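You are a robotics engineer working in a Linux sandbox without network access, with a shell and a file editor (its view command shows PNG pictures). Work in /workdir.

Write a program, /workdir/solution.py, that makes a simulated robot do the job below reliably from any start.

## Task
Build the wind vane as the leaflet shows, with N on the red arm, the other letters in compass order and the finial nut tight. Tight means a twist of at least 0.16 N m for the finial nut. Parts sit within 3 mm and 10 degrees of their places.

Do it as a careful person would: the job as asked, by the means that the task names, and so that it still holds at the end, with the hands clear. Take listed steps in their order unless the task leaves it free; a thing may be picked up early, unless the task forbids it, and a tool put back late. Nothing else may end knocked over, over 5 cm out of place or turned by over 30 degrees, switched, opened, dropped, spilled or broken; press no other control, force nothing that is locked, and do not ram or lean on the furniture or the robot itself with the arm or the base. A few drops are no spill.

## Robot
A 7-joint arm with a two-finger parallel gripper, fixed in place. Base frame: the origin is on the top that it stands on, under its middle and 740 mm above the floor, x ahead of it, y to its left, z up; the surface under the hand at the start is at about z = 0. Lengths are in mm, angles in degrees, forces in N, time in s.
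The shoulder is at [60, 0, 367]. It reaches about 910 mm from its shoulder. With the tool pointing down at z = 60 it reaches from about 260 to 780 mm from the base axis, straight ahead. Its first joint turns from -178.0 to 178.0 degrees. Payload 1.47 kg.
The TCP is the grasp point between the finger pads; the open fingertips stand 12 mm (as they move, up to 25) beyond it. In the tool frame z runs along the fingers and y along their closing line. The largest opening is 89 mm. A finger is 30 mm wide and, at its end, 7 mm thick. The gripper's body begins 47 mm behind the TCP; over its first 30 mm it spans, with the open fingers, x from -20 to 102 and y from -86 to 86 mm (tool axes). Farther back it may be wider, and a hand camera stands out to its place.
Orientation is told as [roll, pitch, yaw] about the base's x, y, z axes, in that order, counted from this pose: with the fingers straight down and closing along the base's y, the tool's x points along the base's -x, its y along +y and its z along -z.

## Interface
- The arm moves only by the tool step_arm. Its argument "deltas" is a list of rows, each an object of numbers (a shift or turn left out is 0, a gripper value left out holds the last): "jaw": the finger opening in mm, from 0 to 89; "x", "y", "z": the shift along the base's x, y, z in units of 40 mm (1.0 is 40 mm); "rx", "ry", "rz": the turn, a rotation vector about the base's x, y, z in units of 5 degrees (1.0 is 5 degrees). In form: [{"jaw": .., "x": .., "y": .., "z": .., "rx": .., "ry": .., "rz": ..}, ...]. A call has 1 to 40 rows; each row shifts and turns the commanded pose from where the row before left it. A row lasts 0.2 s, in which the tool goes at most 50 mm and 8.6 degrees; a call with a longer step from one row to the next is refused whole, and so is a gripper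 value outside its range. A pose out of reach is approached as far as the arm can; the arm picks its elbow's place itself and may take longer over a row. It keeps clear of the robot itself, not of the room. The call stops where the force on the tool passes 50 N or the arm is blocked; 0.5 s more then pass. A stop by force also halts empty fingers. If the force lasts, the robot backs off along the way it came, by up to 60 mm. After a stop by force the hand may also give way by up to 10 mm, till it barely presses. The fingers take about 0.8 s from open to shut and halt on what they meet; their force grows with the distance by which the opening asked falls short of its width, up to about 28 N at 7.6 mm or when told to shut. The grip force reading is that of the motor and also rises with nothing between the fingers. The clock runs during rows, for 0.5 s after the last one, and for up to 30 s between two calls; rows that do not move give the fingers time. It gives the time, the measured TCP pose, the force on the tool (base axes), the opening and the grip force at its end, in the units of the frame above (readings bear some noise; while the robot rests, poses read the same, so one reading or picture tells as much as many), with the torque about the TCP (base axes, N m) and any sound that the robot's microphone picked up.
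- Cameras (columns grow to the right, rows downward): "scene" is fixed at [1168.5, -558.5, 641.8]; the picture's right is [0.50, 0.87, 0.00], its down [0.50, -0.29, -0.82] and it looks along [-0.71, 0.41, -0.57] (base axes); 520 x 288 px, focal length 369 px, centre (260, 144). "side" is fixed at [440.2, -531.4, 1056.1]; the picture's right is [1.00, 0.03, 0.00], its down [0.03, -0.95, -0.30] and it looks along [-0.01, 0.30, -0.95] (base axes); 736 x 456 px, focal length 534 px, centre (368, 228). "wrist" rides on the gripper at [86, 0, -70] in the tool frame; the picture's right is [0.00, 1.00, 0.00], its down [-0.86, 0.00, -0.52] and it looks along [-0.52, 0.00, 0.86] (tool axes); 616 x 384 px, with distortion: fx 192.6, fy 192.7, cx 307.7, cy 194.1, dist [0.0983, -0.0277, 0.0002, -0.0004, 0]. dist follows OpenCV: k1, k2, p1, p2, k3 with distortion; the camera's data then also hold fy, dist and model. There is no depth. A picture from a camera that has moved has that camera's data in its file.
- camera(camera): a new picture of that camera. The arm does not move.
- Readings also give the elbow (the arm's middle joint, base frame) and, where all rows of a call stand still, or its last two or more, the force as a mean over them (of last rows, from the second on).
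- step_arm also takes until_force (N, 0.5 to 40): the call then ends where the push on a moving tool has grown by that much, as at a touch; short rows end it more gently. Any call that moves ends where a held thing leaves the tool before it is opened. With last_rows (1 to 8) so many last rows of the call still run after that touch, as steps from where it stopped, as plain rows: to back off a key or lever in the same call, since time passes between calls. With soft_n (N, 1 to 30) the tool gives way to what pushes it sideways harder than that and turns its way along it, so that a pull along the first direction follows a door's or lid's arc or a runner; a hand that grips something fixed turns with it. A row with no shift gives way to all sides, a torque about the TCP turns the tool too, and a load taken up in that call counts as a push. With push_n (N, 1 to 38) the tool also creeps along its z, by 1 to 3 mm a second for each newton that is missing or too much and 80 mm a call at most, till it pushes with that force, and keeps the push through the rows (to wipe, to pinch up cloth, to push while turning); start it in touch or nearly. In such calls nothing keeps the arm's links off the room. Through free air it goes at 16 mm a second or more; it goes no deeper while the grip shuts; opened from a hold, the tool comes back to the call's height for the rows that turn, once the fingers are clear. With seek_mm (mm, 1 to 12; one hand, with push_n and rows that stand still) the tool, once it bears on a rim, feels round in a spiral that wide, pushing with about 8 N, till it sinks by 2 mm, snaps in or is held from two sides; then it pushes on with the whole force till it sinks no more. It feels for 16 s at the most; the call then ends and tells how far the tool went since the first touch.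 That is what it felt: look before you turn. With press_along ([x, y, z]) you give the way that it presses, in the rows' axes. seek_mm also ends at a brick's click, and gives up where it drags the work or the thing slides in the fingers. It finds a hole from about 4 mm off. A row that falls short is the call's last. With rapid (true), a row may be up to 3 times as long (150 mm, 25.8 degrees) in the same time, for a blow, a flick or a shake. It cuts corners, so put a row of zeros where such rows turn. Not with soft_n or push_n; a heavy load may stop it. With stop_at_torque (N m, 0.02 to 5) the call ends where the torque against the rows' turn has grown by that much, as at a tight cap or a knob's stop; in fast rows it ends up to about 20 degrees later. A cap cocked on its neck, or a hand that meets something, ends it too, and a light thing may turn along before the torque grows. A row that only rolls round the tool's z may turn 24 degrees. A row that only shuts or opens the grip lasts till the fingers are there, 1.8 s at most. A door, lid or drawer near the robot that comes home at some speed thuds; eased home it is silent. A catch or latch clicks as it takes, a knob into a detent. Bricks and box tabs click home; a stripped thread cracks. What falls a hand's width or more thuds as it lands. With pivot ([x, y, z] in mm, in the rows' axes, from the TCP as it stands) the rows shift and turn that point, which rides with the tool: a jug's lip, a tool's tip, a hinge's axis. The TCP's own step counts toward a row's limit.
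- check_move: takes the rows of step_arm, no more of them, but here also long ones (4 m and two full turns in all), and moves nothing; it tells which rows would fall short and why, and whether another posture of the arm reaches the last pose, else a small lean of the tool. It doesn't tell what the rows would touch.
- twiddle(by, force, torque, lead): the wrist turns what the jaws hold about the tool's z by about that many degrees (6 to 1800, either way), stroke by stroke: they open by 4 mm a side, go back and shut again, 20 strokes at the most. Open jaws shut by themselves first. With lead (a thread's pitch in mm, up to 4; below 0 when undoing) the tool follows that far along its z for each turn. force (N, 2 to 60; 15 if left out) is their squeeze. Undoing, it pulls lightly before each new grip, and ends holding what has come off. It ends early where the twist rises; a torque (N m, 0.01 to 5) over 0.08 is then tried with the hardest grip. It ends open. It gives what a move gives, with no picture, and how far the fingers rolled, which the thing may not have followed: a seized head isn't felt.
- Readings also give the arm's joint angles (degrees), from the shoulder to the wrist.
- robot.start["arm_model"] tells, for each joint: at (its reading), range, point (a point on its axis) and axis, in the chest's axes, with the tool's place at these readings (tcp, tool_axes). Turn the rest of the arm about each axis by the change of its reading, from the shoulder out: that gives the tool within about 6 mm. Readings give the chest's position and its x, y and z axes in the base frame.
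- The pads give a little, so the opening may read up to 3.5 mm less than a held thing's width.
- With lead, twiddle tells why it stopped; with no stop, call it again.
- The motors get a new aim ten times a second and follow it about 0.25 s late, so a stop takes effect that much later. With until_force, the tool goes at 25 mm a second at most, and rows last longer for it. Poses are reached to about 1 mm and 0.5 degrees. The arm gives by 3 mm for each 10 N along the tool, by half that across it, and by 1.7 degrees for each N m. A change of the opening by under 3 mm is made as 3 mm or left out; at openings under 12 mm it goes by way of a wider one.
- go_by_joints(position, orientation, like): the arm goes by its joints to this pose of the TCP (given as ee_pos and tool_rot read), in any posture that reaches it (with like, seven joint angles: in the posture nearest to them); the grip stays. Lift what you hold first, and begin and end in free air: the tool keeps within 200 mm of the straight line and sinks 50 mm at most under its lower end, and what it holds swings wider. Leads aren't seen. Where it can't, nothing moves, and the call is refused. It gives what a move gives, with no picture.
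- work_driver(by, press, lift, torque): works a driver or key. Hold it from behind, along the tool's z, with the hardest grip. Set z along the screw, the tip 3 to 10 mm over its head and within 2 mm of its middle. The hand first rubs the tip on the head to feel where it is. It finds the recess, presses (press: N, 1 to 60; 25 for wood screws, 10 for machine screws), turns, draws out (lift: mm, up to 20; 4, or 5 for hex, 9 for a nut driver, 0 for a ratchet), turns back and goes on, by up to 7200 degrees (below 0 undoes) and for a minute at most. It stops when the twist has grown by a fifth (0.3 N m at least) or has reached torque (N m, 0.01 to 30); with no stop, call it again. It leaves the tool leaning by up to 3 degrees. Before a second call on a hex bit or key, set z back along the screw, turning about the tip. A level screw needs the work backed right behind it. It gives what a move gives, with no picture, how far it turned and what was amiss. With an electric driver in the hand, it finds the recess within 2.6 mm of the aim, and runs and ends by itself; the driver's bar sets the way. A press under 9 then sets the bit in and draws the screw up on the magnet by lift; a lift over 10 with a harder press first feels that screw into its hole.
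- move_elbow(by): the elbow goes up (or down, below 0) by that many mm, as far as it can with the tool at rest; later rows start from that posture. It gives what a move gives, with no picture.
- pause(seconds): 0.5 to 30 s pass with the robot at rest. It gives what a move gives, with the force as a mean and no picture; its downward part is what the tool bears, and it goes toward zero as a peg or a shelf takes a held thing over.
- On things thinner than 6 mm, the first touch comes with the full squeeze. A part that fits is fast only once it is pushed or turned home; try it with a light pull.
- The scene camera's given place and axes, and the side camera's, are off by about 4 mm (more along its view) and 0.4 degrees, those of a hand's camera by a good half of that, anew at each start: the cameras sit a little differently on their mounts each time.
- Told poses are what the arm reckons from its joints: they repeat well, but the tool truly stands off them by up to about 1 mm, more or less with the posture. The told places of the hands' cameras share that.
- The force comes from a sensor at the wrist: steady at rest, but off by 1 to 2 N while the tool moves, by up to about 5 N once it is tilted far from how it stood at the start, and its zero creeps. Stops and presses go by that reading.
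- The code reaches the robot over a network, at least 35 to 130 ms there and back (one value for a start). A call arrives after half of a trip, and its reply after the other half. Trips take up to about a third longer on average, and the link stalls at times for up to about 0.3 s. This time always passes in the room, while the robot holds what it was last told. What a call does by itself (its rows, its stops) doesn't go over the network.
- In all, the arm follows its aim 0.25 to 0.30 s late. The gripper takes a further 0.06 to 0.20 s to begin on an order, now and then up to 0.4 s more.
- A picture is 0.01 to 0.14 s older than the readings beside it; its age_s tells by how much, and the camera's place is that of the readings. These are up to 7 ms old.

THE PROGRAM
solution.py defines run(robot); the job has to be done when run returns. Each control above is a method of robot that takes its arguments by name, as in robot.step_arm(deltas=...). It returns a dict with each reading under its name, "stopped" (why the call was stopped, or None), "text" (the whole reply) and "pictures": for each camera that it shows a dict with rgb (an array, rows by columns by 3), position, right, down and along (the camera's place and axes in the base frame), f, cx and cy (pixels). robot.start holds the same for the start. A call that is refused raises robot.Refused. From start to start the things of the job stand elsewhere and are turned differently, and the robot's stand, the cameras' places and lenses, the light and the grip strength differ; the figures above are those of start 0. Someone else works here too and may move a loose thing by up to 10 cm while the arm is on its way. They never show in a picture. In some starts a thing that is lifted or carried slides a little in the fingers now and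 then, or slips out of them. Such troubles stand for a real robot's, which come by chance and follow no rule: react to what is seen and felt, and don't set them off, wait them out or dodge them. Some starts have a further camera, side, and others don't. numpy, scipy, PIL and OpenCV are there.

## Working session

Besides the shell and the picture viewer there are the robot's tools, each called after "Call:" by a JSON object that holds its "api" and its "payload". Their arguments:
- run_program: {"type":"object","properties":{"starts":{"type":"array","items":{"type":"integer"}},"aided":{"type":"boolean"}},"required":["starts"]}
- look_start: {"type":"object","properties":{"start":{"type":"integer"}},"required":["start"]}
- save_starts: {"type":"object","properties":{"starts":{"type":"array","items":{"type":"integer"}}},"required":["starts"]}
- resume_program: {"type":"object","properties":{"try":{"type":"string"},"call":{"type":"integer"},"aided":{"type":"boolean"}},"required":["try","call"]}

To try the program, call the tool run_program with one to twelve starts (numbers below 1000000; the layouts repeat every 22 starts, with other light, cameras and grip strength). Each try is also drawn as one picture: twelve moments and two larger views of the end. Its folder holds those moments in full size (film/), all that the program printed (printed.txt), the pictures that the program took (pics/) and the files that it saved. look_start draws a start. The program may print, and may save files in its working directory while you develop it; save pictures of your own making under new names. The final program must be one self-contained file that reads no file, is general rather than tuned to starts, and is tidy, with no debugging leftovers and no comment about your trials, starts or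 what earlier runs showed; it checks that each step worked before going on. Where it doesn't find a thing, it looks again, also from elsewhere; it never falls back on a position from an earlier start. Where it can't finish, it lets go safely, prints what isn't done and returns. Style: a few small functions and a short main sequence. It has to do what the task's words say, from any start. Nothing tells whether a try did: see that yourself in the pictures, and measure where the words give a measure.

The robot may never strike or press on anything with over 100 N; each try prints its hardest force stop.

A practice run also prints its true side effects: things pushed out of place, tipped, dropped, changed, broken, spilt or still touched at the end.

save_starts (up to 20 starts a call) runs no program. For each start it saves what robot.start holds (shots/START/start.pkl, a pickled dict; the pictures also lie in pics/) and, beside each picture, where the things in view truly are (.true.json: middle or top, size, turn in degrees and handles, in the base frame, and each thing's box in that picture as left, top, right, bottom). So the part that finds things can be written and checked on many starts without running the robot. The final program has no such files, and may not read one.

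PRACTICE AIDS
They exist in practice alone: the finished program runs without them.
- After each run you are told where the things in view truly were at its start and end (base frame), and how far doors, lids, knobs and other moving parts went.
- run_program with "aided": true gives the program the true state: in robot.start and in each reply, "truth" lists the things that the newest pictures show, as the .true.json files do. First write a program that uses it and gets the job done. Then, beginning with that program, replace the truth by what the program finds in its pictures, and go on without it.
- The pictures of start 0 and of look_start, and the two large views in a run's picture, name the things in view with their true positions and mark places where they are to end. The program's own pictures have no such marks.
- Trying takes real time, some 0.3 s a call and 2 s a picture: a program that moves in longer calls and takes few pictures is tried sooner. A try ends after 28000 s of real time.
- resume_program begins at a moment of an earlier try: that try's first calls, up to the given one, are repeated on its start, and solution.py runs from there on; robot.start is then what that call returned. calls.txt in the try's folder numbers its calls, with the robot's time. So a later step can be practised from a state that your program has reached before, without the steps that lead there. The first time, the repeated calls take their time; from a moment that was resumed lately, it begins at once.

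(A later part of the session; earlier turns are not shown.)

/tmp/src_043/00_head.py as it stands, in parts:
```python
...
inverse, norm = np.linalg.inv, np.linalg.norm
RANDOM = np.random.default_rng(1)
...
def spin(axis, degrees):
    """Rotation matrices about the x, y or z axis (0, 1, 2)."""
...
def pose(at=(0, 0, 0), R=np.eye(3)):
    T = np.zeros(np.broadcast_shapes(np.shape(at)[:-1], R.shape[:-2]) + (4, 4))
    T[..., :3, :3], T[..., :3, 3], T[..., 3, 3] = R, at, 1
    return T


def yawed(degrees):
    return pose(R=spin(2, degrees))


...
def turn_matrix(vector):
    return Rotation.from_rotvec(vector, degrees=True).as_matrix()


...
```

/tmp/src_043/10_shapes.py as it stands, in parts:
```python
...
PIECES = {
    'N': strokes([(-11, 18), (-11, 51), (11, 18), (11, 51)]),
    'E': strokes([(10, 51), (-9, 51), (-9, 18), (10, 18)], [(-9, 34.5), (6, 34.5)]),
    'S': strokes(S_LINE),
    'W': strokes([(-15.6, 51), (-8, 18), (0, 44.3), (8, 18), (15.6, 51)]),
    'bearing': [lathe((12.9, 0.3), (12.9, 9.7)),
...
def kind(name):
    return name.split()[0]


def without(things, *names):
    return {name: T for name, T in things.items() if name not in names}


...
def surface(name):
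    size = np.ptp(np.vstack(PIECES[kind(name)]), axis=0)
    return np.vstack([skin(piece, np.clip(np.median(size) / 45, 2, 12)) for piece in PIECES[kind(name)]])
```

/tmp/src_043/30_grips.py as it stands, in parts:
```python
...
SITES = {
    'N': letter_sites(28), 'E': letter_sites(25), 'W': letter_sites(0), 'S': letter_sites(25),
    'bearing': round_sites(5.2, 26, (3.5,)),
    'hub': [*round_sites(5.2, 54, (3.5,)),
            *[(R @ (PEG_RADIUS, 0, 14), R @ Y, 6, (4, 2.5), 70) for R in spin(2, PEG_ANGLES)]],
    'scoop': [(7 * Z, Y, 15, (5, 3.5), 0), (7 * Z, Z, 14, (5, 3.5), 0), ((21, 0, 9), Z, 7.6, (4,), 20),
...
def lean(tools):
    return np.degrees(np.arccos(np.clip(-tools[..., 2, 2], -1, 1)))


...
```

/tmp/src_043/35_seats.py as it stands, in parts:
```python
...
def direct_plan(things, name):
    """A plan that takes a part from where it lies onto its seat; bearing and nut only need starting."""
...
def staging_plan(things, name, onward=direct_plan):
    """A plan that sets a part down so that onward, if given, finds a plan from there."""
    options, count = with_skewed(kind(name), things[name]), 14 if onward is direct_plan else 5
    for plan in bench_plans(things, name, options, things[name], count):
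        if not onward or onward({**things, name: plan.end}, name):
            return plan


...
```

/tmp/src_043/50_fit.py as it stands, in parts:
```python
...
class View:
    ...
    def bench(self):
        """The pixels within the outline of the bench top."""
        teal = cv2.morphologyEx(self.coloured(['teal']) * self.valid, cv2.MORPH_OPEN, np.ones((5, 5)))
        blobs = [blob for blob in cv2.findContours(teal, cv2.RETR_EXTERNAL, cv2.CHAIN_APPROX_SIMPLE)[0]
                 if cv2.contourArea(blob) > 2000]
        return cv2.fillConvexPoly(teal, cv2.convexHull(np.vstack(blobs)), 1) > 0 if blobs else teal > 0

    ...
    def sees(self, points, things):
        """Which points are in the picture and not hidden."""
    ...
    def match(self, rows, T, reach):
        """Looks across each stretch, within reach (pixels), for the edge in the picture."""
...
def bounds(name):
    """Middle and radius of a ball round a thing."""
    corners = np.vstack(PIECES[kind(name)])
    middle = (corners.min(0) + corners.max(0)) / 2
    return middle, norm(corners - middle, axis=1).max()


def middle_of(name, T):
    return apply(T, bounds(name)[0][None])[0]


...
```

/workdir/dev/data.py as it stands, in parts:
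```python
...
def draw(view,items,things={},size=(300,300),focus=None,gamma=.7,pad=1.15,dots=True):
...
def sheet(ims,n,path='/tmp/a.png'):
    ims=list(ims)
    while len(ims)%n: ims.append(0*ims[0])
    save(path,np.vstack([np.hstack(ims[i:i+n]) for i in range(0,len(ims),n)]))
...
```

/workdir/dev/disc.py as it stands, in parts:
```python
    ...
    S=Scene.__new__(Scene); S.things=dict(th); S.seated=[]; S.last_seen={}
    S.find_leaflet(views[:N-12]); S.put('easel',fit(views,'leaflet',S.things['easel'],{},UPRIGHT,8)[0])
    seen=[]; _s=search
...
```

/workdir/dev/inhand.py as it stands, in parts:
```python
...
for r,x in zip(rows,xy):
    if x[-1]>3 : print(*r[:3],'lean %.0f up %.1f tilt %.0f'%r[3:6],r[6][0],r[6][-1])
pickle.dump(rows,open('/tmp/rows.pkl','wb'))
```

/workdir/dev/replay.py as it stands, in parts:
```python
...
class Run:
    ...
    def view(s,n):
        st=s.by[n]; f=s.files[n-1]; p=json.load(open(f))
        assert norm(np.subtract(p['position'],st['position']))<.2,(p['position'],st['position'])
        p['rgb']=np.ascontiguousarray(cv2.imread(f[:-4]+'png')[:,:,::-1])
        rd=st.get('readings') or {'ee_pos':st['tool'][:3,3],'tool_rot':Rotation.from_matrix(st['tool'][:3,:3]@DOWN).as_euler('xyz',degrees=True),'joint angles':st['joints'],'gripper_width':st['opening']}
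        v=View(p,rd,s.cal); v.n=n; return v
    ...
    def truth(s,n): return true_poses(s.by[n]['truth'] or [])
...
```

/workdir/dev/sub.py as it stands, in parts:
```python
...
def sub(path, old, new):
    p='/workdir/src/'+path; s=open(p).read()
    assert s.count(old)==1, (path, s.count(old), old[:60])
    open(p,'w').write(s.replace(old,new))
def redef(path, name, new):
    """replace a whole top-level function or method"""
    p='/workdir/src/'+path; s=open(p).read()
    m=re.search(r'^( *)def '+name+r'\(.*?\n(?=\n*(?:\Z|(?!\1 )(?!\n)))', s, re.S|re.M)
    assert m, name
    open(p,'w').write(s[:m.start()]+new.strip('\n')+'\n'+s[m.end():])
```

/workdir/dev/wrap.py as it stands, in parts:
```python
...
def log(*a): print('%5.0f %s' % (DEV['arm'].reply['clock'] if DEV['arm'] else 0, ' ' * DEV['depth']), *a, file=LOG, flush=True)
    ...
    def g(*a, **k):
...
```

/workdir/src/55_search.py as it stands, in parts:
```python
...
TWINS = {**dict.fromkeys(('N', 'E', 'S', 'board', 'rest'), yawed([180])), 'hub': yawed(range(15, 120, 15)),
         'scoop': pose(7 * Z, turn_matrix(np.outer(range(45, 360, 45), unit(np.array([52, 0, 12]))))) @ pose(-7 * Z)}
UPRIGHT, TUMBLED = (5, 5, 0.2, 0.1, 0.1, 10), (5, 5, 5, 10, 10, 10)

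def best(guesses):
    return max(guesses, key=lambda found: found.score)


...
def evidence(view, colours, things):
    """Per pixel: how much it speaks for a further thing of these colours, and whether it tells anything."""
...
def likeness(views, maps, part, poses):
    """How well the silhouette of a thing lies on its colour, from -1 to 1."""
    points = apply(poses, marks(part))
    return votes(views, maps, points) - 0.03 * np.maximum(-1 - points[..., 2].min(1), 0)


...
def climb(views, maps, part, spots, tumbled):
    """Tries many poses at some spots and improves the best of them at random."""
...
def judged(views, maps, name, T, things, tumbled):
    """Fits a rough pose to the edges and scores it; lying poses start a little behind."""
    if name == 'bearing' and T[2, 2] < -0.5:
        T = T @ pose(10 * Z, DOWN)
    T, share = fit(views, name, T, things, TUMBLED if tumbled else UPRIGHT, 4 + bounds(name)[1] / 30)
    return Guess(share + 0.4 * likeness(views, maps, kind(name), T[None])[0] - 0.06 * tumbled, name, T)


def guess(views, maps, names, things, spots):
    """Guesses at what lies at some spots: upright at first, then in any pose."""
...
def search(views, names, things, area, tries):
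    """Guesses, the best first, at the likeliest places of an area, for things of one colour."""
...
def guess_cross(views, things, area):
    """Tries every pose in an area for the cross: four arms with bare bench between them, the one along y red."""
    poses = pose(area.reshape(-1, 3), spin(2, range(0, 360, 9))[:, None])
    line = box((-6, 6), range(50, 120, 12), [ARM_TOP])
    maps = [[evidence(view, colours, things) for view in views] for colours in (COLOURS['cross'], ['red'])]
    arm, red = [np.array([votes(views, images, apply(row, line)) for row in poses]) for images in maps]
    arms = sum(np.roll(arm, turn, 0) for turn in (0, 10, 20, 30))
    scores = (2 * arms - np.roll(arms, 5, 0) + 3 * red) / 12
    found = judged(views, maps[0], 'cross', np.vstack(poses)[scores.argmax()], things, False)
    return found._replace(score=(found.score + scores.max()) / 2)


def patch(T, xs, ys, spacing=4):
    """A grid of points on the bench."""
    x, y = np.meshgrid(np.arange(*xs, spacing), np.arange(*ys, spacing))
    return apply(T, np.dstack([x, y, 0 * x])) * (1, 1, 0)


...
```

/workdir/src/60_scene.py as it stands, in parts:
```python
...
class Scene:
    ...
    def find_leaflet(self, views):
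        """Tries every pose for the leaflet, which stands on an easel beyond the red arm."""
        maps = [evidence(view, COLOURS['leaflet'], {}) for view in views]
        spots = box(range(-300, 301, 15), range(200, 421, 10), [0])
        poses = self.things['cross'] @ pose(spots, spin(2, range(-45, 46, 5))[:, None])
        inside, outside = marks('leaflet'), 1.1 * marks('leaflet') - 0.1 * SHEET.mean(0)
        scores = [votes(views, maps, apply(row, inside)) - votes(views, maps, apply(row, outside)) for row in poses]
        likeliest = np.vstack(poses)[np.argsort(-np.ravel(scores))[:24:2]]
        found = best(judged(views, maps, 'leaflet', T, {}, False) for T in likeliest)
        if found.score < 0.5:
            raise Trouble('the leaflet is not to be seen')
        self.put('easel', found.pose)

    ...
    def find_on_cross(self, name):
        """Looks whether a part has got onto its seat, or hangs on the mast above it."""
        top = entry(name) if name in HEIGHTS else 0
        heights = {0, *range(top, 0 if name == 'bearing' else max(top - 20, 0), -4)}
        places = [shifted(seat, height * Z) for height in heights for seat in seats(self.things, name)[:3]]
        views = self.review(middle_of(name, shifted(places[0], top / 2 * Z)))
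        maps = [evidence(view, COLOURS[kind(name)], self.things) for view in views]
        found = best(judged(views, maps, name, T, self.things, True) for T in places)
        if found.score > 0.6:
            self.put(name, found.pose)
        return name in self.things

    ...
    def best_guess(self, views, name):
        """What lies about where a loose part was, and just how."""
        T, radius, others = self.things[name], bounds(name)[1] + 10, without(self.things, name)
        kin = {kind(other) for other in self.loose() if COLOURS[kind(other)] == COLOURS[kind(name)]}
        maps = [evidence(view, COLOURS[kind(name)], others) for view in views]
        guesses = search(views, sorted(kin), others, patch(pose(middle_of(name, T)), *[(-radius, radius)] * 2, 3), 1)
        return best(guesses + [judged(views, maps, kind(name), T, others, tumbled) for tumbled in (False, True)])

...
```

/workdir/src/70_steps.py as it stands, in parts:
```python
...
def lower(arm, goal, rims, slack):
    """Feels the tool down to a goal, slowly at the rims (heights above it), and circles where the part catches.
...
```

```bash
cd /workdir; cat dev/see.sh; W=200 dev/see.sh 044_start166 740 960 | head -70
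```

```text
#!/bin/bash
# usage: see.sh run [from-time to-time]  : log without nudges
awk -v a=${2:-0} -v b=${3:-99999} '$1>=a && $1<=b' /workdir/runs/$1/log.txt | grep -v '^ *[0-9]* *\. ' | grep -v -e 'direct_plan None' -e '  direct_plan [A-Za-z]' | cut -c1-${W:-210}
  755    -> lower True 0s
  755    release hub Hold(w54 c43 skew0)
  759    confirm hub
  770     -> look views[58, 59] 1s
  770     fit cross [58, 59] share 0.54 moved [-0.4  0.3 -0.1] [ 0.1 -0.   0.1] err[-0.3  0.4  0.1][ 0. -0. -0.]
  770     spin hub [ 0.1 -0.  -0.7] err[-0.1 -0.2 -0.4][0. 0.] yaw on cross -1
  770     fit hub [58, 59] share 0.50 moved [ 0.  -0.1  0.1] [0.8 0.2 0.1] err[-0.1 -0.3 -0.4][1. 0.]
  770  advance scoop 1
  770   inspect scoop 1
  788    -> look views[60, 61, 62] 1s
  788    -> search scoop 0.91 err[-0.2  0.4 -0.7][-0.  2. -0.] scoop 0.65 err[-0.8 -1.  -2.9][-14.  14.  -1.] scoop 0.56 err[-1.3  1.8  6.2][ 56. -33.   7.] 1s
  788   -> direct_plan Plan(Hold(w36 c31 skew0) lean 59 at [ 533.3 -144.1   67.6] up [-0. -0.  1.]) 2s
  788   grip scoop 1 Hold(w36 c31 skew0)
  798    fit scoop 1 [63] share 0.65 moved [-1.9 -1.3 -1.1] [ 0.1 -1.3 -0.4] err[-2.  -0.9 -1.7][ 3.  1. -1.]
  803    STOP stopped in row 1: the force on the tool passed its limit at 50 N (the readings are from after the stop); the commanded pose is now the measured one [ 218.2 -236.7   32.9] [-1.2 -0.5  0.9
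  803    shut 39.2 F [-1.2 -0.5  0.9] lean 29
  806   slide_on scoop 1 Plan(Hold(w36 c31 skew0) lean 59 at [ 533.3 -144.1   67.6] up [-0. -0.  1.])
  806    carry scoop 1 Plan(Hold(w36 c31 skew0) lean 59 at [ 533.3 -144.1   67.6] up [-0. -0.  1.]) 11.5
  815    INHAND scoop 1 64 lean 59 camup 0.9 nominal err[141.6 -68.3 123. ][-93.  49.  94.] used err[141.1 -68.6 123. ][-93.  49.  94.] w 38.9
  815    fit cross [64] share 0.58 moved [-0.9 -0.3 -0.2] [ 0.1 -0.   0.1] err[-1.2  0.2 -0.1][ 0. -0.  0.]
  815    fit hub [64] share 0.46 moved [0.2 0.  0.1] [ 0.  -0.   0.1] err[-1.   0.2 -0. ][0. 1.]
  818    lower 3.3
  842    -> lower True 0s
  842    turn_hub Hold(w36 c31 skew0)
  842    release scoop 1 Hold(w36 c31 skew0)
  845    confirm scoop 1
  856     -> look views[65, 66] 1s
  856     fit cross [65, 66] share 0.58 moved [0.9 0.3 0.5] [ 0.   0.  -0.1] err[-0.2  0.5  0.3][ 0. -0. -0.]
  856     spin hub [-0.  -0.1 -0.2] err[-0.2  0.1 -0.4][0. 0.] yaw on cross -1
  856     fit scoop 1 [65, 66] share 0.10 moved [-0.2 -1.2  0.9] [0.1 0.8 0. ] err[141.  -69.   77.5][-93.  50.  94.]
  856     lose scoop 1
  875     -> look views[67, 68, 69] 1s
  875     fit cross [67, 68, 69] share 0.55 moved [-0.1 -0.   0.3] [ 0.   0.  -0.1] err[-0.3  0.5  0.6][ 0.  0. -0.]
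  875     spin hub [-0.2  0.1  0.5] err[-0.1  0.3 -0.2][0. 1.] yaw on cross -0
  875     lose scoop 1
  875    !! confirm it does not sit on its seat
  875   !! slide_on it does not sit on its seat
  890   -> look views[70, 71] 1s
  890   fit cross [70, 71] share 0.56 moved [-0.   0.3 -0.4] [-0.  -0.1  0.1] err[-0.3  0.7  0.2][ 0. -0. -0.]
  890   spin hub [ 0.1  0.1 -0.3] err[-0.2  0.3 -0.3][0. 1.] yaw on cross -0
  890  !! advance it does not sit on its seat
  890  advance scoop 1
  890   find_on_cross scoop 1
  908    -> look views[72, 73] 1s
  908    fit cross [72, 73] share 0.57 moved [ 0.  -0.2  0.2] [-0. -0.  0.] err[-0.3  0.5  0.4][ 0. -0. -0.]
  908    spin hub [ 0.2 -0.3 -0.5] err[-0.4  0.1 -0.1][0. 0.] yaw on cross -1
  908   -> find_on_cross False 2s
  908   find_again scoop 1
  924    -> look views[74, 75, 76] 1s
  924    -> search scoop 0.37 err[-0.1 -0.8 -0.4][-4.  2.  0.] scoop 0.19 err[ 7.4 -1.3  9.6][-42. 158.  14.] scoop 0.18 err[-1.3 -4.4  9. ][152.  37.  72.] 1s
  924    discovered
  950    -> look views[77, 78, 79, 80, 81, 82, 83, 84] 3s
  950    -> search scoop 0.92 err[ 0.1  0.2 -1.5][-4.  1.  0.] scoop 0.92 err[ 0.1  0.2 -1.5][-4.  1.  0.] scoop 0.89 err[ 0.4  0.9 -0.9][ 1. -2.  1.] 2s
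  950    discovered scoop 1 err[ 0.1  0.2 -1.5][-4.  1.  0.] |
  950   -> find_again True 7s
  950   inspect scoop 1
```

```bash
cd /workdir; grep -n "W\b" runs/044_start171/log.txt | cut -c1-200 | head -30; cat runs/044_start171/printed.txt | sort | uniq -c
```

```text
18:   62   -> search W 0.94 err[0.2 0.9 0.3][0. 0. 0.] S 0.91 err[ 0.1 -0.  -0.2][-0.  0.  0.] E 0.91 err[ 1.3 -0.4  0.2][ 0. -0. -0.] 8s
22:   62   discovered board err[0.8 1.3 0.4][-0.  0.  0.] | rest err[1.7 0.3 0.1][ 0.  0. -0.] | nut err[1.3 1.1 0.6]0.0 | N err[0.3 0.  0.4][-0.  0.  0.] | scoop 1 err[ 1.4  0.5 -0.9][-2.  2.  0.] | 
103:  270  advance W
104:  270   inspect W
106:  290    -> search W 0.95 err[0.3 1.2 0.2][   0.    0. -180.] S 0.60 err[ 66.4 328.3  -0.3][  0.   0. 177.] S 0.58 err[ 66.5 328.3  -0.3][ 0.  0. -2.] 0s
108:  290   direct_plan W
110:  290   grip W Hold(w5 c0 skew0)
111:  295    fit W [37] share 0.57 moved [ 0.3 -0.2 -0.6] [-0.1  0.9  0.1] err[ 0.6  0.9 -0.4][  -1.   -0. -180.]
113:  303   slide_on W Plan(Hold(w5 c0 skew0) lean 0 at [325.7  92.2  14. ] up [ 0. -0.  1.])
114:  303    carry W Plan(Hold(w5 c0 skew0) lean 0 at [325.7  92.2  14. ] up [ 0. -0.  1.]) 11.5
119:  307   let_go W Hold(w5 c0 skew0)
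122:  309    lose W
126:  324  advance W
127:  324   find_on_cross W
131:  337   find_again W
133:  353    -> search W 0.53 err[-5.4 -2.6  2.9][-0.  0. 55.] W 0.51 err[ 0.7 -3.7 13.2][-10.  12.  65.] W 0.51 err[-2.1  0.1  2.9][ -0.   0. -54.] 1s
136:  378    -> search W 0.42 err[ -3.3 -22.    6. ][   8.   35. -171.] W 0.41 err[ -9.1 -13.7   2. ][ -0. -66. -11.] W 0.40 err[ -0.8 -21.2   8.3][21. -1.  5.] 2s
140:  378  advance W
141:  378   find_on_cross W
145:  396   find_again W
147:  426    -> search W 0.44 err[ -5.7 -14.7   2.9][-0.  0. -1.] W 0.41 err[ -2.6 -20.8   6.3][   5.   21. -160.] W 0.40 err[-11.6  -5.1  -4.2][  95.  -56. -142.] 2s
151:  426  advance W
152:  426   find_on_cross W
156:  446   find_again W
158:  476    -> search W 0.43 err[-6.3 -2.3 -0.8][-90.  67. 131.] W 0.41 err[ -5.1 -15.2   3. ][ 0.  0. -2.] W 0.36 err[ -7.3 -17.7   3.4][  7. -16.   4.] 2s
162:  476  advance W
163:  476   find_on_cross W
167:  491   find_again W
169:  522    -> search W 0.41 err[ -4.1 -15.6   2.9][  0.   0. 179.] W 0.40 err[ -4.7 -15.2   3. ][-0.  0. -2.] W 0.36 err[ -6.6 -12.2   6.5][  22.  -11. -167.] 2s
173:  522  advance W
      1 Not done: W, S, bearing, hub, scoop 1, scoop 2, scoop 3, cover, vane, nut
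     10 W: it is not to be seen
      4 W: it is not where it was
      1 W: the held thing left the tool; the commanded pose is now the measured one
```

```bash
cd /workdir; W=230 dev/see.sh 044_start171 303 380; grep -n -B1 -A6 'inspect W' runs/044_start171/log.txt | sed -n 12,40p | cut -c1-200; cat > /tmp/v.py <<'E'
exec(open('/workdir/dev/replay.py').read())
R=Run('044_start171'); ims=[]
ns=[n for n in sorted(R.by) if 337<R.by[n]['clock']<380]; print(ns)
T=[R.truth(n)['W'] for n in ns if 'W' in R.truth(n)][-1]; print(T, [t for n in ns for t in R.by[n]['truth'] if t['name'].endswith('W') or 'W' in t['name']][-1])
th=R.by[ns[0]]['things']; print(inverse(th['easel'])@T)
for n in ns:
    v=R.view(n)
    if v.sees(T[None,:3,3],{})[0]: ims.append(draw(v,[('W',T)],dots=False,pad=4)); print(n,end=' ')
sheet(ims[:10],5)
E
OMP_NUM_THREADS=1 python /tmp/v.py
```

```text
  303   slide_on W Plan(Hold(w5 c0 skew0) lean 0 at [325.7  92.2  14. ] up [ 0. -0.  1.])
  303    carry W Plan(Hold(w5 c0 skew0) lean 0 at [325.7  92.2  14. ] up [ 0. -0.  1.]) 11.5
  307      STOP the held thing left the tool; the commanded pose is now the measured one [295.3 266.9 115.5] [-0.2  0.3  0.2] 0.0
  307     !! travel the held thing left the tool; the commanded pose is now the measured one
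  307    !! carry the held thing left the tool; the commanded pose is now the measured one
  307   !! slide_on the held thing left the tool; the commanded pose is now the measured one
  307   let_go W Hold(w5 c0 skew0)
  309    lose W
  324   -> look views[38, 39] 1s
  324   fit cross [38, 39] share 0.59 moved [-0.2  0.3  0.3] [-0.2 -0.  -0. ] err[0.6 0.6 0.6][-0. -0. -0.]
  324  !! advance the held thing left the tool; the commanded pose is now the measured one
  324  advance W
  324   find_on_cross W
  337    -> look views[40, 41] 1s
  337    fit cross [40, 41] share 0.65 moved [0.8 0.1 0.1] [-0.  0.  0.] err[1.5 0.7 0.7][-0. -0. -0.]
  337   -> find_on_cross False 1s
  337   find_again W
  353    -> look views[42, 43, 44] 1s
  353    -> search W 0.53 err[-5.4 -2.6  2.9][-0.  0. 55.] W 0.51 err[ 0.7 -3.7 13.2][-10.  12.  65.] W 0.51 err[-2.1  0.1  2.9][ -0.   0. -54.] 1s
  353    discovered
  378    -> look views[45, 46, 47, 48, 49, 50, 51] 3s
  378    -> search W 0.42 err[ -3.3 -22.    6. ][   8.   35. -171.] W 0.41 err[ -9.1 -13.7   2. ][ -0. -66. -11.] W 0.40 err[ -0.8 -21.2   8.3][21. -1.  5.] 2s
  378    discovered
  378   -> find_again False 8s
  378  !! advance it is not to be seen
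  378  advance W
  378   find_on_cross W
239-  819    -> look views[133, 134, 135] 1s
240-  819    -> search S 0.49 err[ 55.8 439.1   1.4][-15.  18. 152.] S 0.48 err[ 55.6 439.3   2.2][-14. -10. -25.] W 0.46 err[-7.4 -0.8  3.1][-19.  36. 151.] 1s
241-  819    lose W
242-  819   !! inspect it is not where it was
243-  819  !! advance it is not where it was
244-  819  advance W
--
267-  927   -> find_again True 6s
268:  927   inspect W
269-  940    -> look views[157, 158, 159] 1s
270-  940    -> search S 0.45 err[ 57.8 452.8 -13.8][-97.  46.  50.] S 0.44 err[ 58.2 442.   -0.5][-0.  0. 98.] W 0.44 err[-4.2  6.4 -6.9][-66. -68. -56.] 1s
271-  940    lose W
272-  940   !! inspect it is not where it was
273-  940  !! advance it is not where it was
274-  940  advance W
--
286- 1000   -> find_again True 9s
287: 1000   inspect W
288- 1018    -> look views[172, 173, 174] 1s
289- 1018    -> search S 0.46 err[ 61.  444.6   3.8][  -4.  -17. -106.] S 0.46 err[ 55.3 442.4  -0.5][  0.  -0. -48.] S 0.45 err[ 56.6 442.6  -0.5][ -0.   0. 111.] 1s
290- 1018    lose W
291- 1018   !! inspect it is not where it was
292- 1018  !! advance it is not where it was
293- 1018  advance W
--
302- 1050   -> find_again True 2s
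303: 1050   inspect W
304- 1066    -> look views[180, 181, 182] 1s
305- 1066    -> search S 0.46 err[ 57.4 442.   -0.6][ -0.   0. 107.] S 0.46 err[ 58.7 441.4  -0.5][  0.   0. -72.] W 0.45 err[-8.3 -2.1  2.9][  0.  -0. -61.] 1s
[41, 42, 43, 44, 45, 46, 47, 48, 49, 50, 51]Traceback (most recent call last):
  File "/tmp/v.py", line 4, in <module>
    T=[R.truth(n)['W'] for n in ns if 'W' in R.truth(n)][-1]; print(T, [t for n in ns for t in R.by[n]['truth'] if t['name'].endswith('W') or 'W' in t['name']][-1])
                                                                       ~~~~~~~~~~~~~~~~~~~~~~~~~~~~~~~~~~~~~~~~~~~~~~~~~~~~~~~~~~~~~~~~~~~~~~~~~~~~~~~~~~~~~~~~^^^^
IndexError: list index out of range
```

View /tmp/a.png

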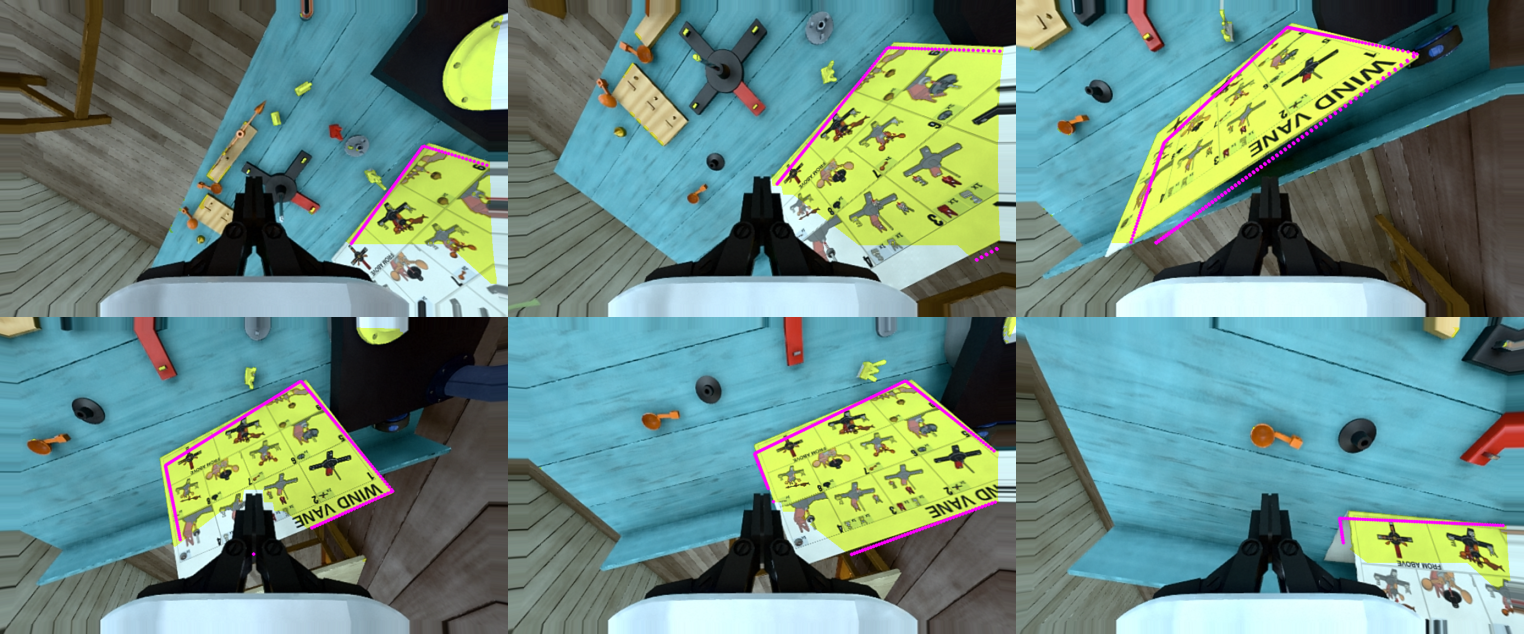

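```bash
cd /workdir; cat > /tmp/v.py <<'E'
exec(open('/workdir/dev/replay.py').read())
R=Run('044_start171'); ims=[]
ns=[n for n in sorted(R.by) if 337<R.by[n]['clock']<380]+[133,134,135]
T=[R.truth(n)['W'] for n in ns if 'W' in R.truth(n)][-1]; print(T, [t for n in ns for t in R.by[n]['truth'] if 'west' in t['name'].lower() or ' w' in t['name'].lower()][-1:])
th=R.by[ns[0]]['things']; print(inverse(th['easel'])@T)
for n in ns:
    v=R.view(n)
    if v.sees(T[None,:3,3],{})[0]: ims.append(draw(v,[('W',T)],dots=False,pad=3)); print(n,end=' ')
sheet(ims[:5]+ims[-5:],5)
E
OMP_NUM_THREADS=1 python /tmp/v.py; cat dev/truthpose.py | head -30
```

```text
[[  0.99   0.16   0.   263.  ]
 [ -0.16   0.99   0.   380.  ]
 [  0.     0.     1.    -2.93]
 [  0.     0.     0.     1.  ]] [{'name': 'west letter', 'centre': [263.0, 380.0, 24.0], 'size': [37.0, 18.0, 54.0], 'yaw': -9.0, 'tilt': 51, 'foot_top_z': [0.0, 48.0]}]
[[   0.58    0.82   -0.     46.82]
 [  -0.82    0.58   -0.01 -108.69]
 [  -0.      0.      1.     -2.6 ]
 [   0.      0.      0.      1.  ]]
41 42 43 44 45 46 133 134 135 TRUE_NAMES = {'north letter':'N','east letter':'E','south letter':'S','west letter':'W','ball bearing':'bearing','cup hub':'hub','wind scoop':'scoop','hub cover':'cover','fish vane':'vane','finial nut':'nut','compass cross':'cross','leaflet':'leaflet','cup board':'board','vane rest':'rest'}
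def true_poses(things):
    out = {}; k = 0
    for t in things:
        n = TRUE_NAMES.get(t['name'])
        if n is None: continue
        pts = np.vstack(PIECES[n]); mid = (pts.min(0) + pts.max(0)) / 2
        if n == 'leaflet': mid = np.array([0, 0, 133.])
        if n == 'board': mid = np.array([0, 0, 10.])
        R = spin(2, t['yaw'])
        if n == 'scoop':
            k += 1; n = f'scoop {k}'
            if t['tilt'] > 60:
                ext = t['foot_top_z'][1] - t['foot_top_z'][0]
                R = R @ (spin(0, 90) if ext < 23 else spin(1, -(ext - 20) / 77 * 57.3) @ spin(0, -90))
        if n == 'vane': R = R @ spin(1, t['tilt'])
        out[n] = pose(np.array(t['centre']) - R @ mid, R)
    return out
```

View /tmp/a.png

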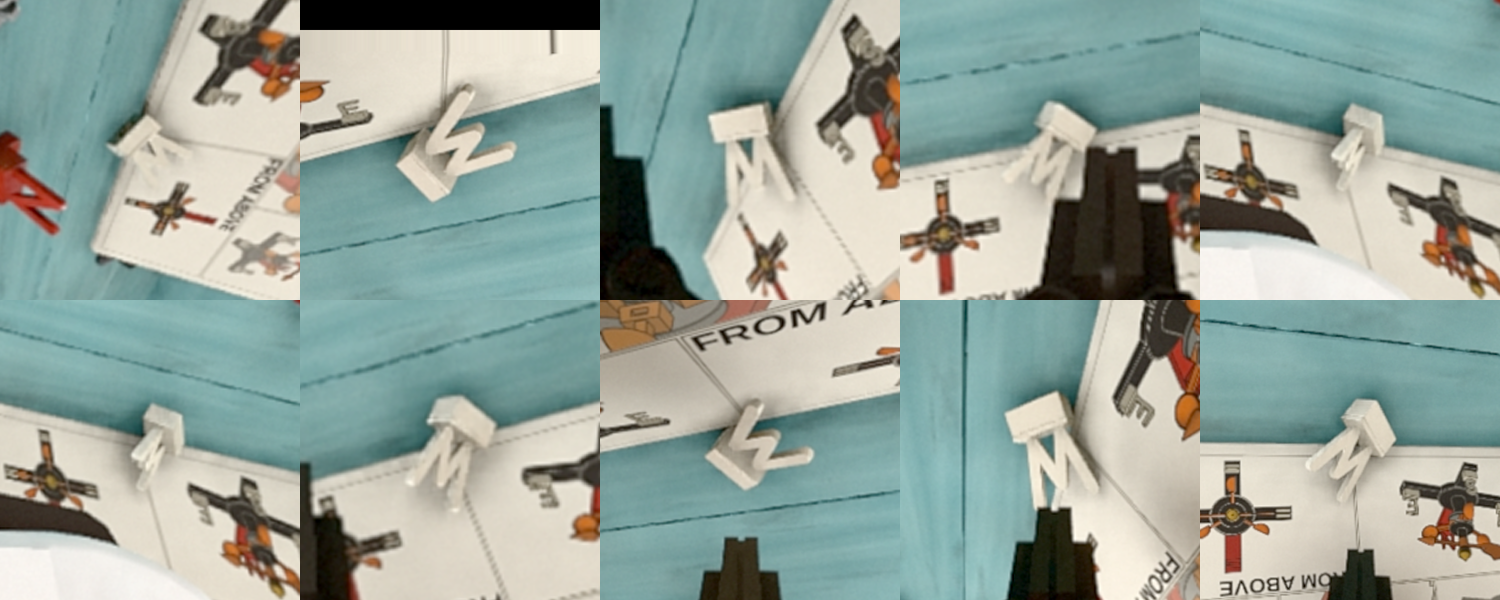

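```bash
cd /workdir; cat > /tmp/v.py <<'E'
exec(open('/workdir/dev/replay.py').read())
R=Run('044_start171'); ims=[]
c=np.array([263,380,24.])
_rests=rests
def rests(part):
    Rs=Rotation.random(3000,random_state=1).as_matrix(); pts=np.vstack(PIECES[part])
    return pose(-(pts@Rs[:,2].T).min(0)[:,None]*Z,Rs)
for ns in ([42,43,44],[133,134,135],[157,158,159],[172,173,174]):
    V=[R.view(n) for n in ns]; th=without(R.by[ns[0]]['things'],'W')
    for rep in range(3):
        t=time.time(); g=search(V,['W'],th,patch(pose(c*(1,1,0)),(-45,45),(-45,45),3),1)
        T=g[0].pose; maps=[evidence(v,['white'],th) for v in V]
        print(ns,*['%.2f'%x.score for x in g[:4]],'err',(middle_of('W',T)-c).round(1),'tilt %.0f'%np.degrees(np.arccos(T[2,2])),'like %.2f'%likeness(V,maps,'W',T[None])[0],'%.1fs'%(time.time()-t))
    if len(ims)<10:
        ims+=[draw(v,[('W',T)],th,pad=2) for v in V]
        for v,m in list(zip(V,maps))[:2]:
            v.rgb=np.uint8(np.dstack([np.clip(m[...,0],0,1),m[...,1]*0.4,np.clip(-m[...,0],0,1)*.6])*255); ims.append(draw(v,[('W',T)],th,pad=2,dots=False))
sheet(ims,5)
E
OMP_NUM_THREADS=1 python /tmp/v.py
```

```text
[42, 43, 44] 0.51 0.50 0.49 0.48 err [-2.3 -1.9  3.6] tilt 29 like 0.77 0.7s
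[42, 43, 44] 0.51 0.49 0.49 0.48 err [-2.   0.2  2.9] tilt 0 like 0.77 0.5s
[42, 43, 44] 0.51 0.50 0.48 0.48 err [-5.  -3.9  2.9] tilt 0 like 0.80 0.5s
[133, 134, 135] 0.51 0.46 0.44 0.36 err [-3.8 -0.9  7.1] tilt 41 like 0.79 0.6s
[133, 134, 135] 0.92 0.51 0.44 0.35 err [0.4 0.8 0.4] tilt 51 like 0.86 0.5s
[133, 134, 135] 0.92 0.44 0.36 0.34 err [0.4 0.8 0.4] tilt 51 like 0.86 0.5s
[157, 158, 159] 0.44 0.44 0.43 0.43 err [-9.6 -2.2  4.7] tilt 42 like 0.83 0.6s
[157, 158, 159] 0.55 0.43 0.43 0.43 err [-1.5 -1.3  6. ] tilt 39 like 0.77 0.6s
[157, 158, 159] 0.87 0.47 0.45 0.43 err [0.4 0.6 0.4] tilt 51 like 0.82 0.5s
[172, 173, 174] 0.66 0.45 0.45 0.45 err [ 0.4 -0.3  1.7] tilt 45 like 0.82 0.7s
[172, 173, 174] 0.91 0.45 0.45 0.42 err [ 0.9  0.7 -0.5] tilt 51 like 0.85 0.6s
[172, 173, 174] 0.91 0.45 0.44 0.42 err [ 0.9  0.7 -0.5] tilt 51 like 0.86 0.5s
```

View /tmp/a.png

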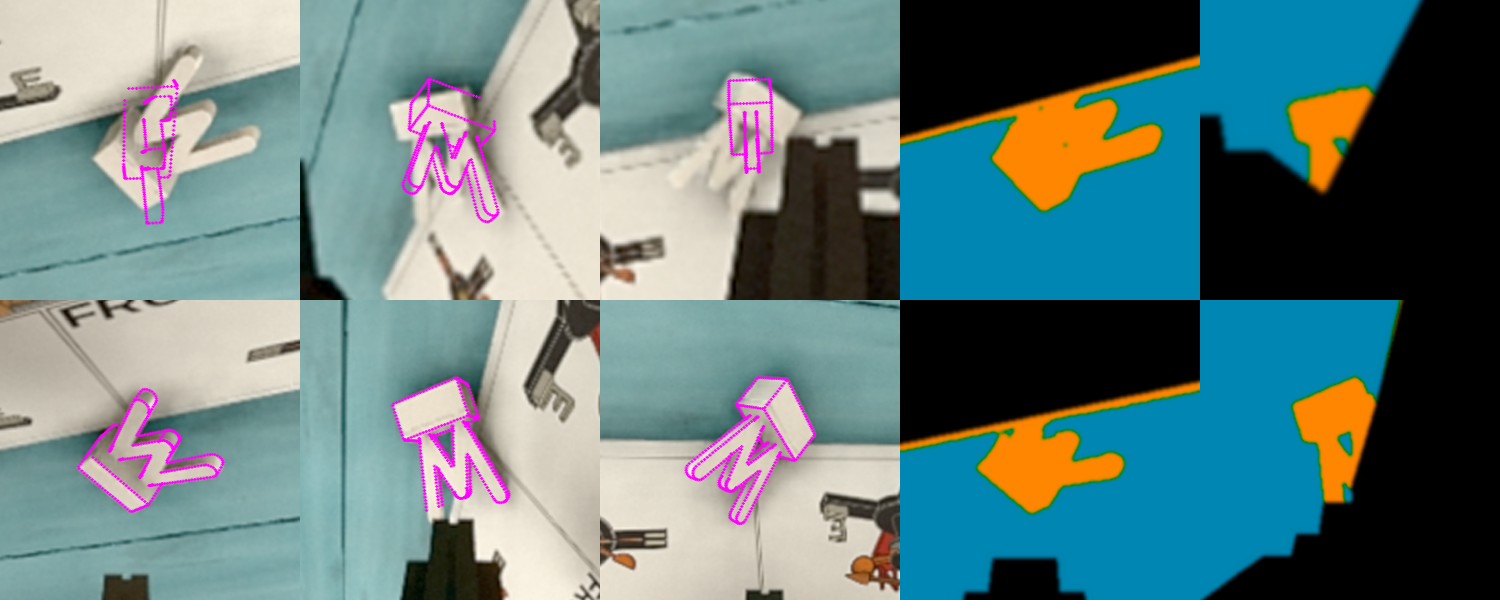

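```bash
cd /workdir; python - <<'E'
import glob,re,collections,numpy as np
D=collections.defaultdict(list)
for f in sorted(glob.glob('runs/04[0-4]_*/log.txt')):
    if 'start165' in f or 'start171' in f: continue
    L=open(f).read().split('\n')
    for i,l in enumerate(L):
        m=re.match(r'\s*\d+\s+inspect (\w+)',l)
        if m and i+2<len(L):
            s=re.search(r'-> search (\w+) ([\d.-]+) err\[([^\]]*)\]',L[i+2])
            if s: D[m.group(1)].append((float(s.group(2)),f[5:17],L[i].split()[0]))
for k,v in D.items():
    v.sort(); a=np.array([x[0] for x in v]); print(k,len(a),np.percentile(a,[5,25,50]).round(2),*[f'{x[0]}@{x[1][9:]}:{x[2]}' for x in v if x[0]<.72][:12])
E
sed -n '/^def climb/,/^def clearest/p' src/55_search.py | head -50
```

```text
N 70 [0.82 0.86 0.89]
E 61 [0.92 0.96 0.98]
W 62 [0.88 0.93 0.96]
S 61 [0.86 0.93 0.96]
bearing 67 [0.73 1.05 1.08] 0.05@159:1303 0.08@159:1009 0.44@127:426
hub 61 [0.78 0.81 0.84] 0.68@123:799
scoop 287 [0.75 0.8  0.84] 0.62@126:771 0.68@128:1018
cover 56 [0.87 0.9  0.92]
vane 56 [0.81 0.83 0.87]
nut 74 [0.93 1.   1.02]
def climb(views, maps, part, spots, tumbled):
    """Tries many poses at some spots and improves the best of them at random."""
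    count, (middle, radius) = 6000 if tumbled else 1500, bounds(part)
    poses = yawed(RANDOM.uniform(0, 360, count)) @ (RANDOM.choice(rests(part), count) if tumbled else pose())
    shifts = RANDOM.choice(spots, count) - apply(poses, RANDOM.choice(marks(part), (count, 1)))[:, 0]
    shifts[:, 2] = RANDOM.choice([0, 0, 12], count) * (part in SITES)
    poses = shifted(poses, shifts)
    scores = likeness(views, maps, part, poses)
    spread = np.multiply((1, 1, 0.5 * tumbled, tumbled, 0.7 * tumbled, 2), np.repeat((2 + radius / 12, 7), 3))
    for keep, scale in zip(np.geomspace(count / 50, 8, 11).astype(int), np.geomspace(1.3, 0.1, 11)):
        poses, twists = poses[np.argsort(-scores)[:keep]], RANDOM.normal(0, scale, (keep, 20, 6)) * spread
        twists[:, 0], about = 0, apply(poses, middle[None])
        turns = turn_matrix(twists[..., 3:].reshape(-1, 3)).reshape(keep, 20, 3, 3)
        tried = pose(about + twists[..., :3], turns) @ shifted(poses[:, None], -about)
        scores = likeness(views, maps, part, tried.reshape(-1, 4, 4)).reshape(keep, 20)
        poses, scores = tried[np.arange(keep), scores.argmax(1)], scores.max(1)
    kept = []
    for T in poses[np.argsort(-scores)]:
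        if all(np.greater(gap(T, other), (8, 25)).any() for other in kept):
            kept.append(T)
    return kept[:3]


def judged(views, maps, name, T, things, tumbled):
    """Fits a rough pose to the edges and scores it; lying poses start a little behind."""
    if name == 'bearing' and T[2, 2] < -0.5:
        T = T @ pose(10 * Z, DOWN)
    T, share = fit(views, name, T, things, TUMBLED if tumbled else UPRIGHT, 4 + bounds(name)[1] / 30)
    return Guess(share + 0.4 * likeness(views, maps, kind(name), T[None])[0] - 0.06 * tumbled, name, T)


def guess(views, maps, names, things, spots):
    """Guesses at what lies at some spots: upright at first, then in any pose."""
    guesses = []
    for tumbled in [True] if kind(names[0]) == 'scoop' else [False, True] if kind(names[0]) in SITES else [False]:
        if max([found.score for found in guesses], default=0) < 0.8:
            for name in names:
                poses = climb(views, maps, kind(name), spots, tumbled)
                poses += [poses[0] @ turn for turn in TWINS.get(kind(name), ())]
                guesses += [judged(views, maps, name, T, things, tumbled) for T in poses]
    return guesses


def clearest(views, maps, spot):
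```

```bash
cd /workdir; cat > /tmp/e.py <<'E'
exec(open('/workdir/dev/sub.py').read())
redef('55_search.py','rests','''def stances(part, manner):
    """Poses in which a thing stands, lies or leans on the bench."""
    corners = np.vstack(PIECES[part])
    if manner == STANDING:
        return pose()[None]
    if manner == LEANING:
        turns = turn_matrix(RANDOM.uniform(-140, 140, (3000, 3)))
        return pose(-(corners @ turns[:, 2].T).min(0)[:, None] * Z, turns)
    planes, middle = ConvexHull(corners).equations, surface(part).mean(0)
    feet = middle - planes[:, :3] * (planes @ (*middle, 1))[:, None]
    stable = planes[(feet @ planes[:, :3].T + planes[:, 3]).max(1) < 0.3]
    turns = [Rotation.align_vectors([-Z], [down])[0].as_matrix() for down in stable[:, :3]]
    lying = pose(-stable[:, 3:] * Z, np.array(turns))
    rolled = pose(9 * Z, spin(0, RANDOM.uniform(0, 360, len(lying)))) @ pose(-7 * Z)
    return np.vstack([lying, rolled]) if part == 'scoop' else lying
''')
sub('55_search.py',"def climb(views, maps, part, spots, tumbled):","def climb(views, maps, part, spots, manner):")
sub('55_search.py',"""    count, (middle, radius) = 6000 if tumbled else 1500, bounds(part)
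    poses = yawed(RANDOM.uniform(0, 360, count)) @ (RANDOM.choice(rests(part), count) if tumbled else pose())
""","""    count, (middle, radius) = 1500 if manner == STANDING else 6000, bounds(part)
    poses = yawed(RANDOM.uniform(0, 360, count)) @ RANDOM.choice(stances(part, manner), count)
""")
sub('55_search.py',"(1, 1, 0.5 * tumbled, tumbled, 0.7 * tumbled, 2)","(1, 1, 0.5 * manner, manner, 0.7 * manner, 2)")
sub('55_search.py',"    return kept[:3]","    return kept if manner == LEANING else kept[:3]")
sub('55_search.py','''def judged(views, maps, name, T, things, tumbled):
    """Fits a rough pose to the edges and scores it; lying poses start a little behind."""''','''def judged(views, maps, name, T, things, manner):
    """Fits a rough pose to the edges and scores it; lying and leaning poses start a little behind."""''')
sub('55_search.py',"TUMBLED if tumbled else UPRIGHT","UPRIGHT if manner == STANDING else TUMBLED")
sub('55_search.py',"- 0.06 * tumbled, name, T)","- 0.06 * manner, name, T)")
redef('55_search.py','guess','''def guess(views, maps, names, things, spots):
    """Guesses at what is at some spots: standing at first, then lying and, where that half fits, leaning."""
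    part, guesses = kind(names[0]), []
    stages = [(STANDING, -1, 0.8)] * (part != 'scoop')
    stages += [(LYING, -1, 0.8), *[(LEANING, 0.3, 0.65)] * 5] * (part in SITES)
    for manner, least, enough in stages:
        if least < max([found.score for found in guesses], default=0) < enough:
            for name in names:
                poses = climb(views, maps, kind(name), spots, manner)
                poses += [poses[0] @ turn for turn in TWINS.get(kind(name), ())]
                guesses += [judged(views, maps, name, T, things, manner) for T in poses]
    return guesses
''')
sub('55_search.py',"UPRIGHT, TUMBLED = (5","STANDING, LYING, LEANING = range(3)\nUPRIGHT, TUMBLED = (5")
sub('55_search.py',"[scores.argmax()], things, False)","[scores.argmax()], things, STANDING)")
sub('60_scene.py',"'leaflet', T, {}, False)","'leaflet', T, {}, STANDING)")
sub('60_scene.py',"T, self.things, True) for T","T, self.things, LYING) for T")
sub('60_scene.py',"T, others, tumbled) for tumbled in (False, True)])","T, others, manner) for manner in (STANDING, LYING)])")
E
python /tmp/e.py; grep -n "tumbled\|rests(" src/*.py; grep -n -B2 "def stances" src/55_search.py
cat > /tmp/v.py <<'E'
exec(open('/workdir/dev/replay.py').read())
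R=Run('044_start171'); c=np.array([263,380,24.])
for ns in ([42,43,44],range(45,52),[133,134,135],[157,158,159],[172,173,174],[180,181,182]):
    V=[R.view(n) for n in ns]; th=without(R.by[ns[0]]['things'],'W'); out=[]
    for rep in range(5):
        t=time.time(); g=search(V,['W'],th,patch(pose(c*(1,1,0)),(-45,45),(-45,45),3),1); T=g[0].pose
        out.append('%.2f/%.0f/%.0f'%(g[0].score,norm(middle_of('W',T)-c),np.degrees(np.arccos(T[2,2]))))
        if g[0].score>.75: good=T
    print(list(ns),*out,'%.1fs'%(time.time()-t),flush=True)
th['W']=good; pickle.dump(th,open('/tmp/w171.pkl','wb'))
t=time.time(); p=direct_plan(th,'W'); print('direct',p and (p.hold.width,p.hold.cost,lean(good@p.hold.aim)),time.time()-t)
t=time.time(); p=staging_plan(th,'W'); print('staging',p and (p.hold.width,p.hold.cost,lean(good@p.hold.aim)),time.time()-t)
E
OMP_NUM_THREADS=1 python /tmp/v.py
```

```text
92-
93-@cache
94:def stances(part, manner):
[42, 43, 44] 0.69/3/44 0.85/1/51 0.51/3/0 0.66/3/41 0.52/13/16 1.8s
[45, 46, 47, 48, 49, 50, 51] 0.42/22/21 0.43/16/28 0.46/6/33 0.71/2/52 0.42/22/17 2.7s
[133, 134, 135] 0.86/1/51 0.86/1/51 0.86/1/51 0.86/1/51 0.86/1/51 1.4s
[157, 158, 159] 0.59/2/46 0.81/1/51 0.45/8/33 0.55/4/41 0.44/8/43 2.0s
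[172, 173, 174] 0.83/1/52 0.85/1/51 0.85/1/51 0.85/1/51 0.85/1/51 1.2s
[180, 181, 182] 0.63/1/45 0.80/1/51 0.80/1/51 0.45/8/0 0.63/1/45 2.5s
direct (np.int64(30), np.float64(50.78065036269889), np.float64(8.717483838081131)) 1.2995193004608154
staging (np.int64(30), np.float64(49.21280761986404), np.float64(1.2979786939010325)) 2.2491910457611084
```

```bash
cd /workdir; cat > /tmp/e.py <<'E'
exec(open('/workdir/dev/sub.py').read())
sub('55_search.py',"(LEANING, 0.3, 0.65)","(LEANING, 0.3, 0.7)")
sub('55_search.py',"""                poses += [poses[0] @ turn for turn in TWINS.get(kind(name), ())]
""","""                poses += [poses[0] @ turn for turn in TWINS.get(kind(name), ())]
                poses += [best(guesses).pose] if manner == LEANING else []
""")
E
python /tmp/e.py; OMP_NUM_THREADS=1 python /tmp/v.py & (sed -i 's/S.find_leaflet(views\[:N-12\]); /S.find_leaflet(views[:N-12]); /' dev/disc.py; OMP_NUM_THREADS=1 python dev/disc.py 044_start171 043_start154 041_start119 043_start157 041_start127 042_start143 | cut -c1-260); wait
```

```text
[42, 43, 44] 0.69/3/44 0.85/1/51 0.51/3/0 0.85/1/51 0.69/2/45 2.5s
[45, 46, 47, 48, 49, 50, 51] 0.43/6/84 0.44/6/83 0.42/23/21 0.41/6/83 0.45/5/76 3.0s
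[133, 134, 135] 0.86/1/51 0.86/1/51 0.86/1/51 0.86/1/51 0.86/1/51 0.9s
[157, 158, 159] 0.43/10/90 0.81/1/51 0.81/1/51 0.81/1/51 0.44/11/89 2.1s
[172, 173, 174] 0.85/1/51 0.85/1/51 0.85/1/51 0.85/1/51 0.85/1/51 1.0s
[180, 181, 182] 0.80/1/51 0.80/1/51 0.80/1/51 0.80/1/51 0.80/1/51 3.0s
direct (np.int64(30), np.float64(50.7649080730574), np.float64(8.717110141184909)) 1.333172082901001
staging (np.int64(30), np.float64(49.19927945377091), np.float64(1.2975797161981555)) 2.5277609825134277
044_start171 83s boa 0.85 res 0.78 N 0.93 E 0.91 W 0.94 S 0.91 bea 1.09 hub 0.82 sco 0.88 sco 0.82 sco 0.72 cov 0.87 van 0.82 nut 1.02 | false vane 0.45 scoop 0.39
043_start154 60s boa 0.89 res 0.84 N 0.93 E 0.95 W 0.97 S 0.90 bea 0.98 hub 0.85 sco 0.89 sco 0.84 sco 0.82 cov 0.96 van 0.89 nut 0.90 | false vane 0.24 vane 0.18
041_start119 74s boa 0.99 res 0.88 N 0.90 E 1.05 W 0.99 S 0.88 bea 1.04 hub 0.82 sco 0.96 sco 0.95 sco 0.90 cov 1.02 van 0.91 nut 1.05 | false vane 0.24 vane 0.24
043_start157 97s boa 0.93 res 1.17 N 0.87 E 1.09 W 0.99 S 1.07 bea 1.13 hub 0.85 sco 0.95 sco 0.93 sco 0.86 cov 0.99 van 0.91 nut 1.02 | false vane 0.35 vane 0.34
041_start127 86s boa 0.89 res 0.80 N 0.95 E 0.95 W 0.95 S 0.95 bea 1.00 hub 0.83 sco 0.76 sco 0.75 sco 0.73 cov 0.93 van 0.83 nut 1.01 | false vane 0.41 vane 0.40
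042_start143 94s boa 0.95 res 1.09 N 0.93 E 0.97 W 1.07 S 1.03 bea 1.05 hub 0.86 sco 1.00 sco 0.94 sco 0.92 cov 1.00 van 0.95 nut 1.06 | false vane 0.32 vane 0.31
```

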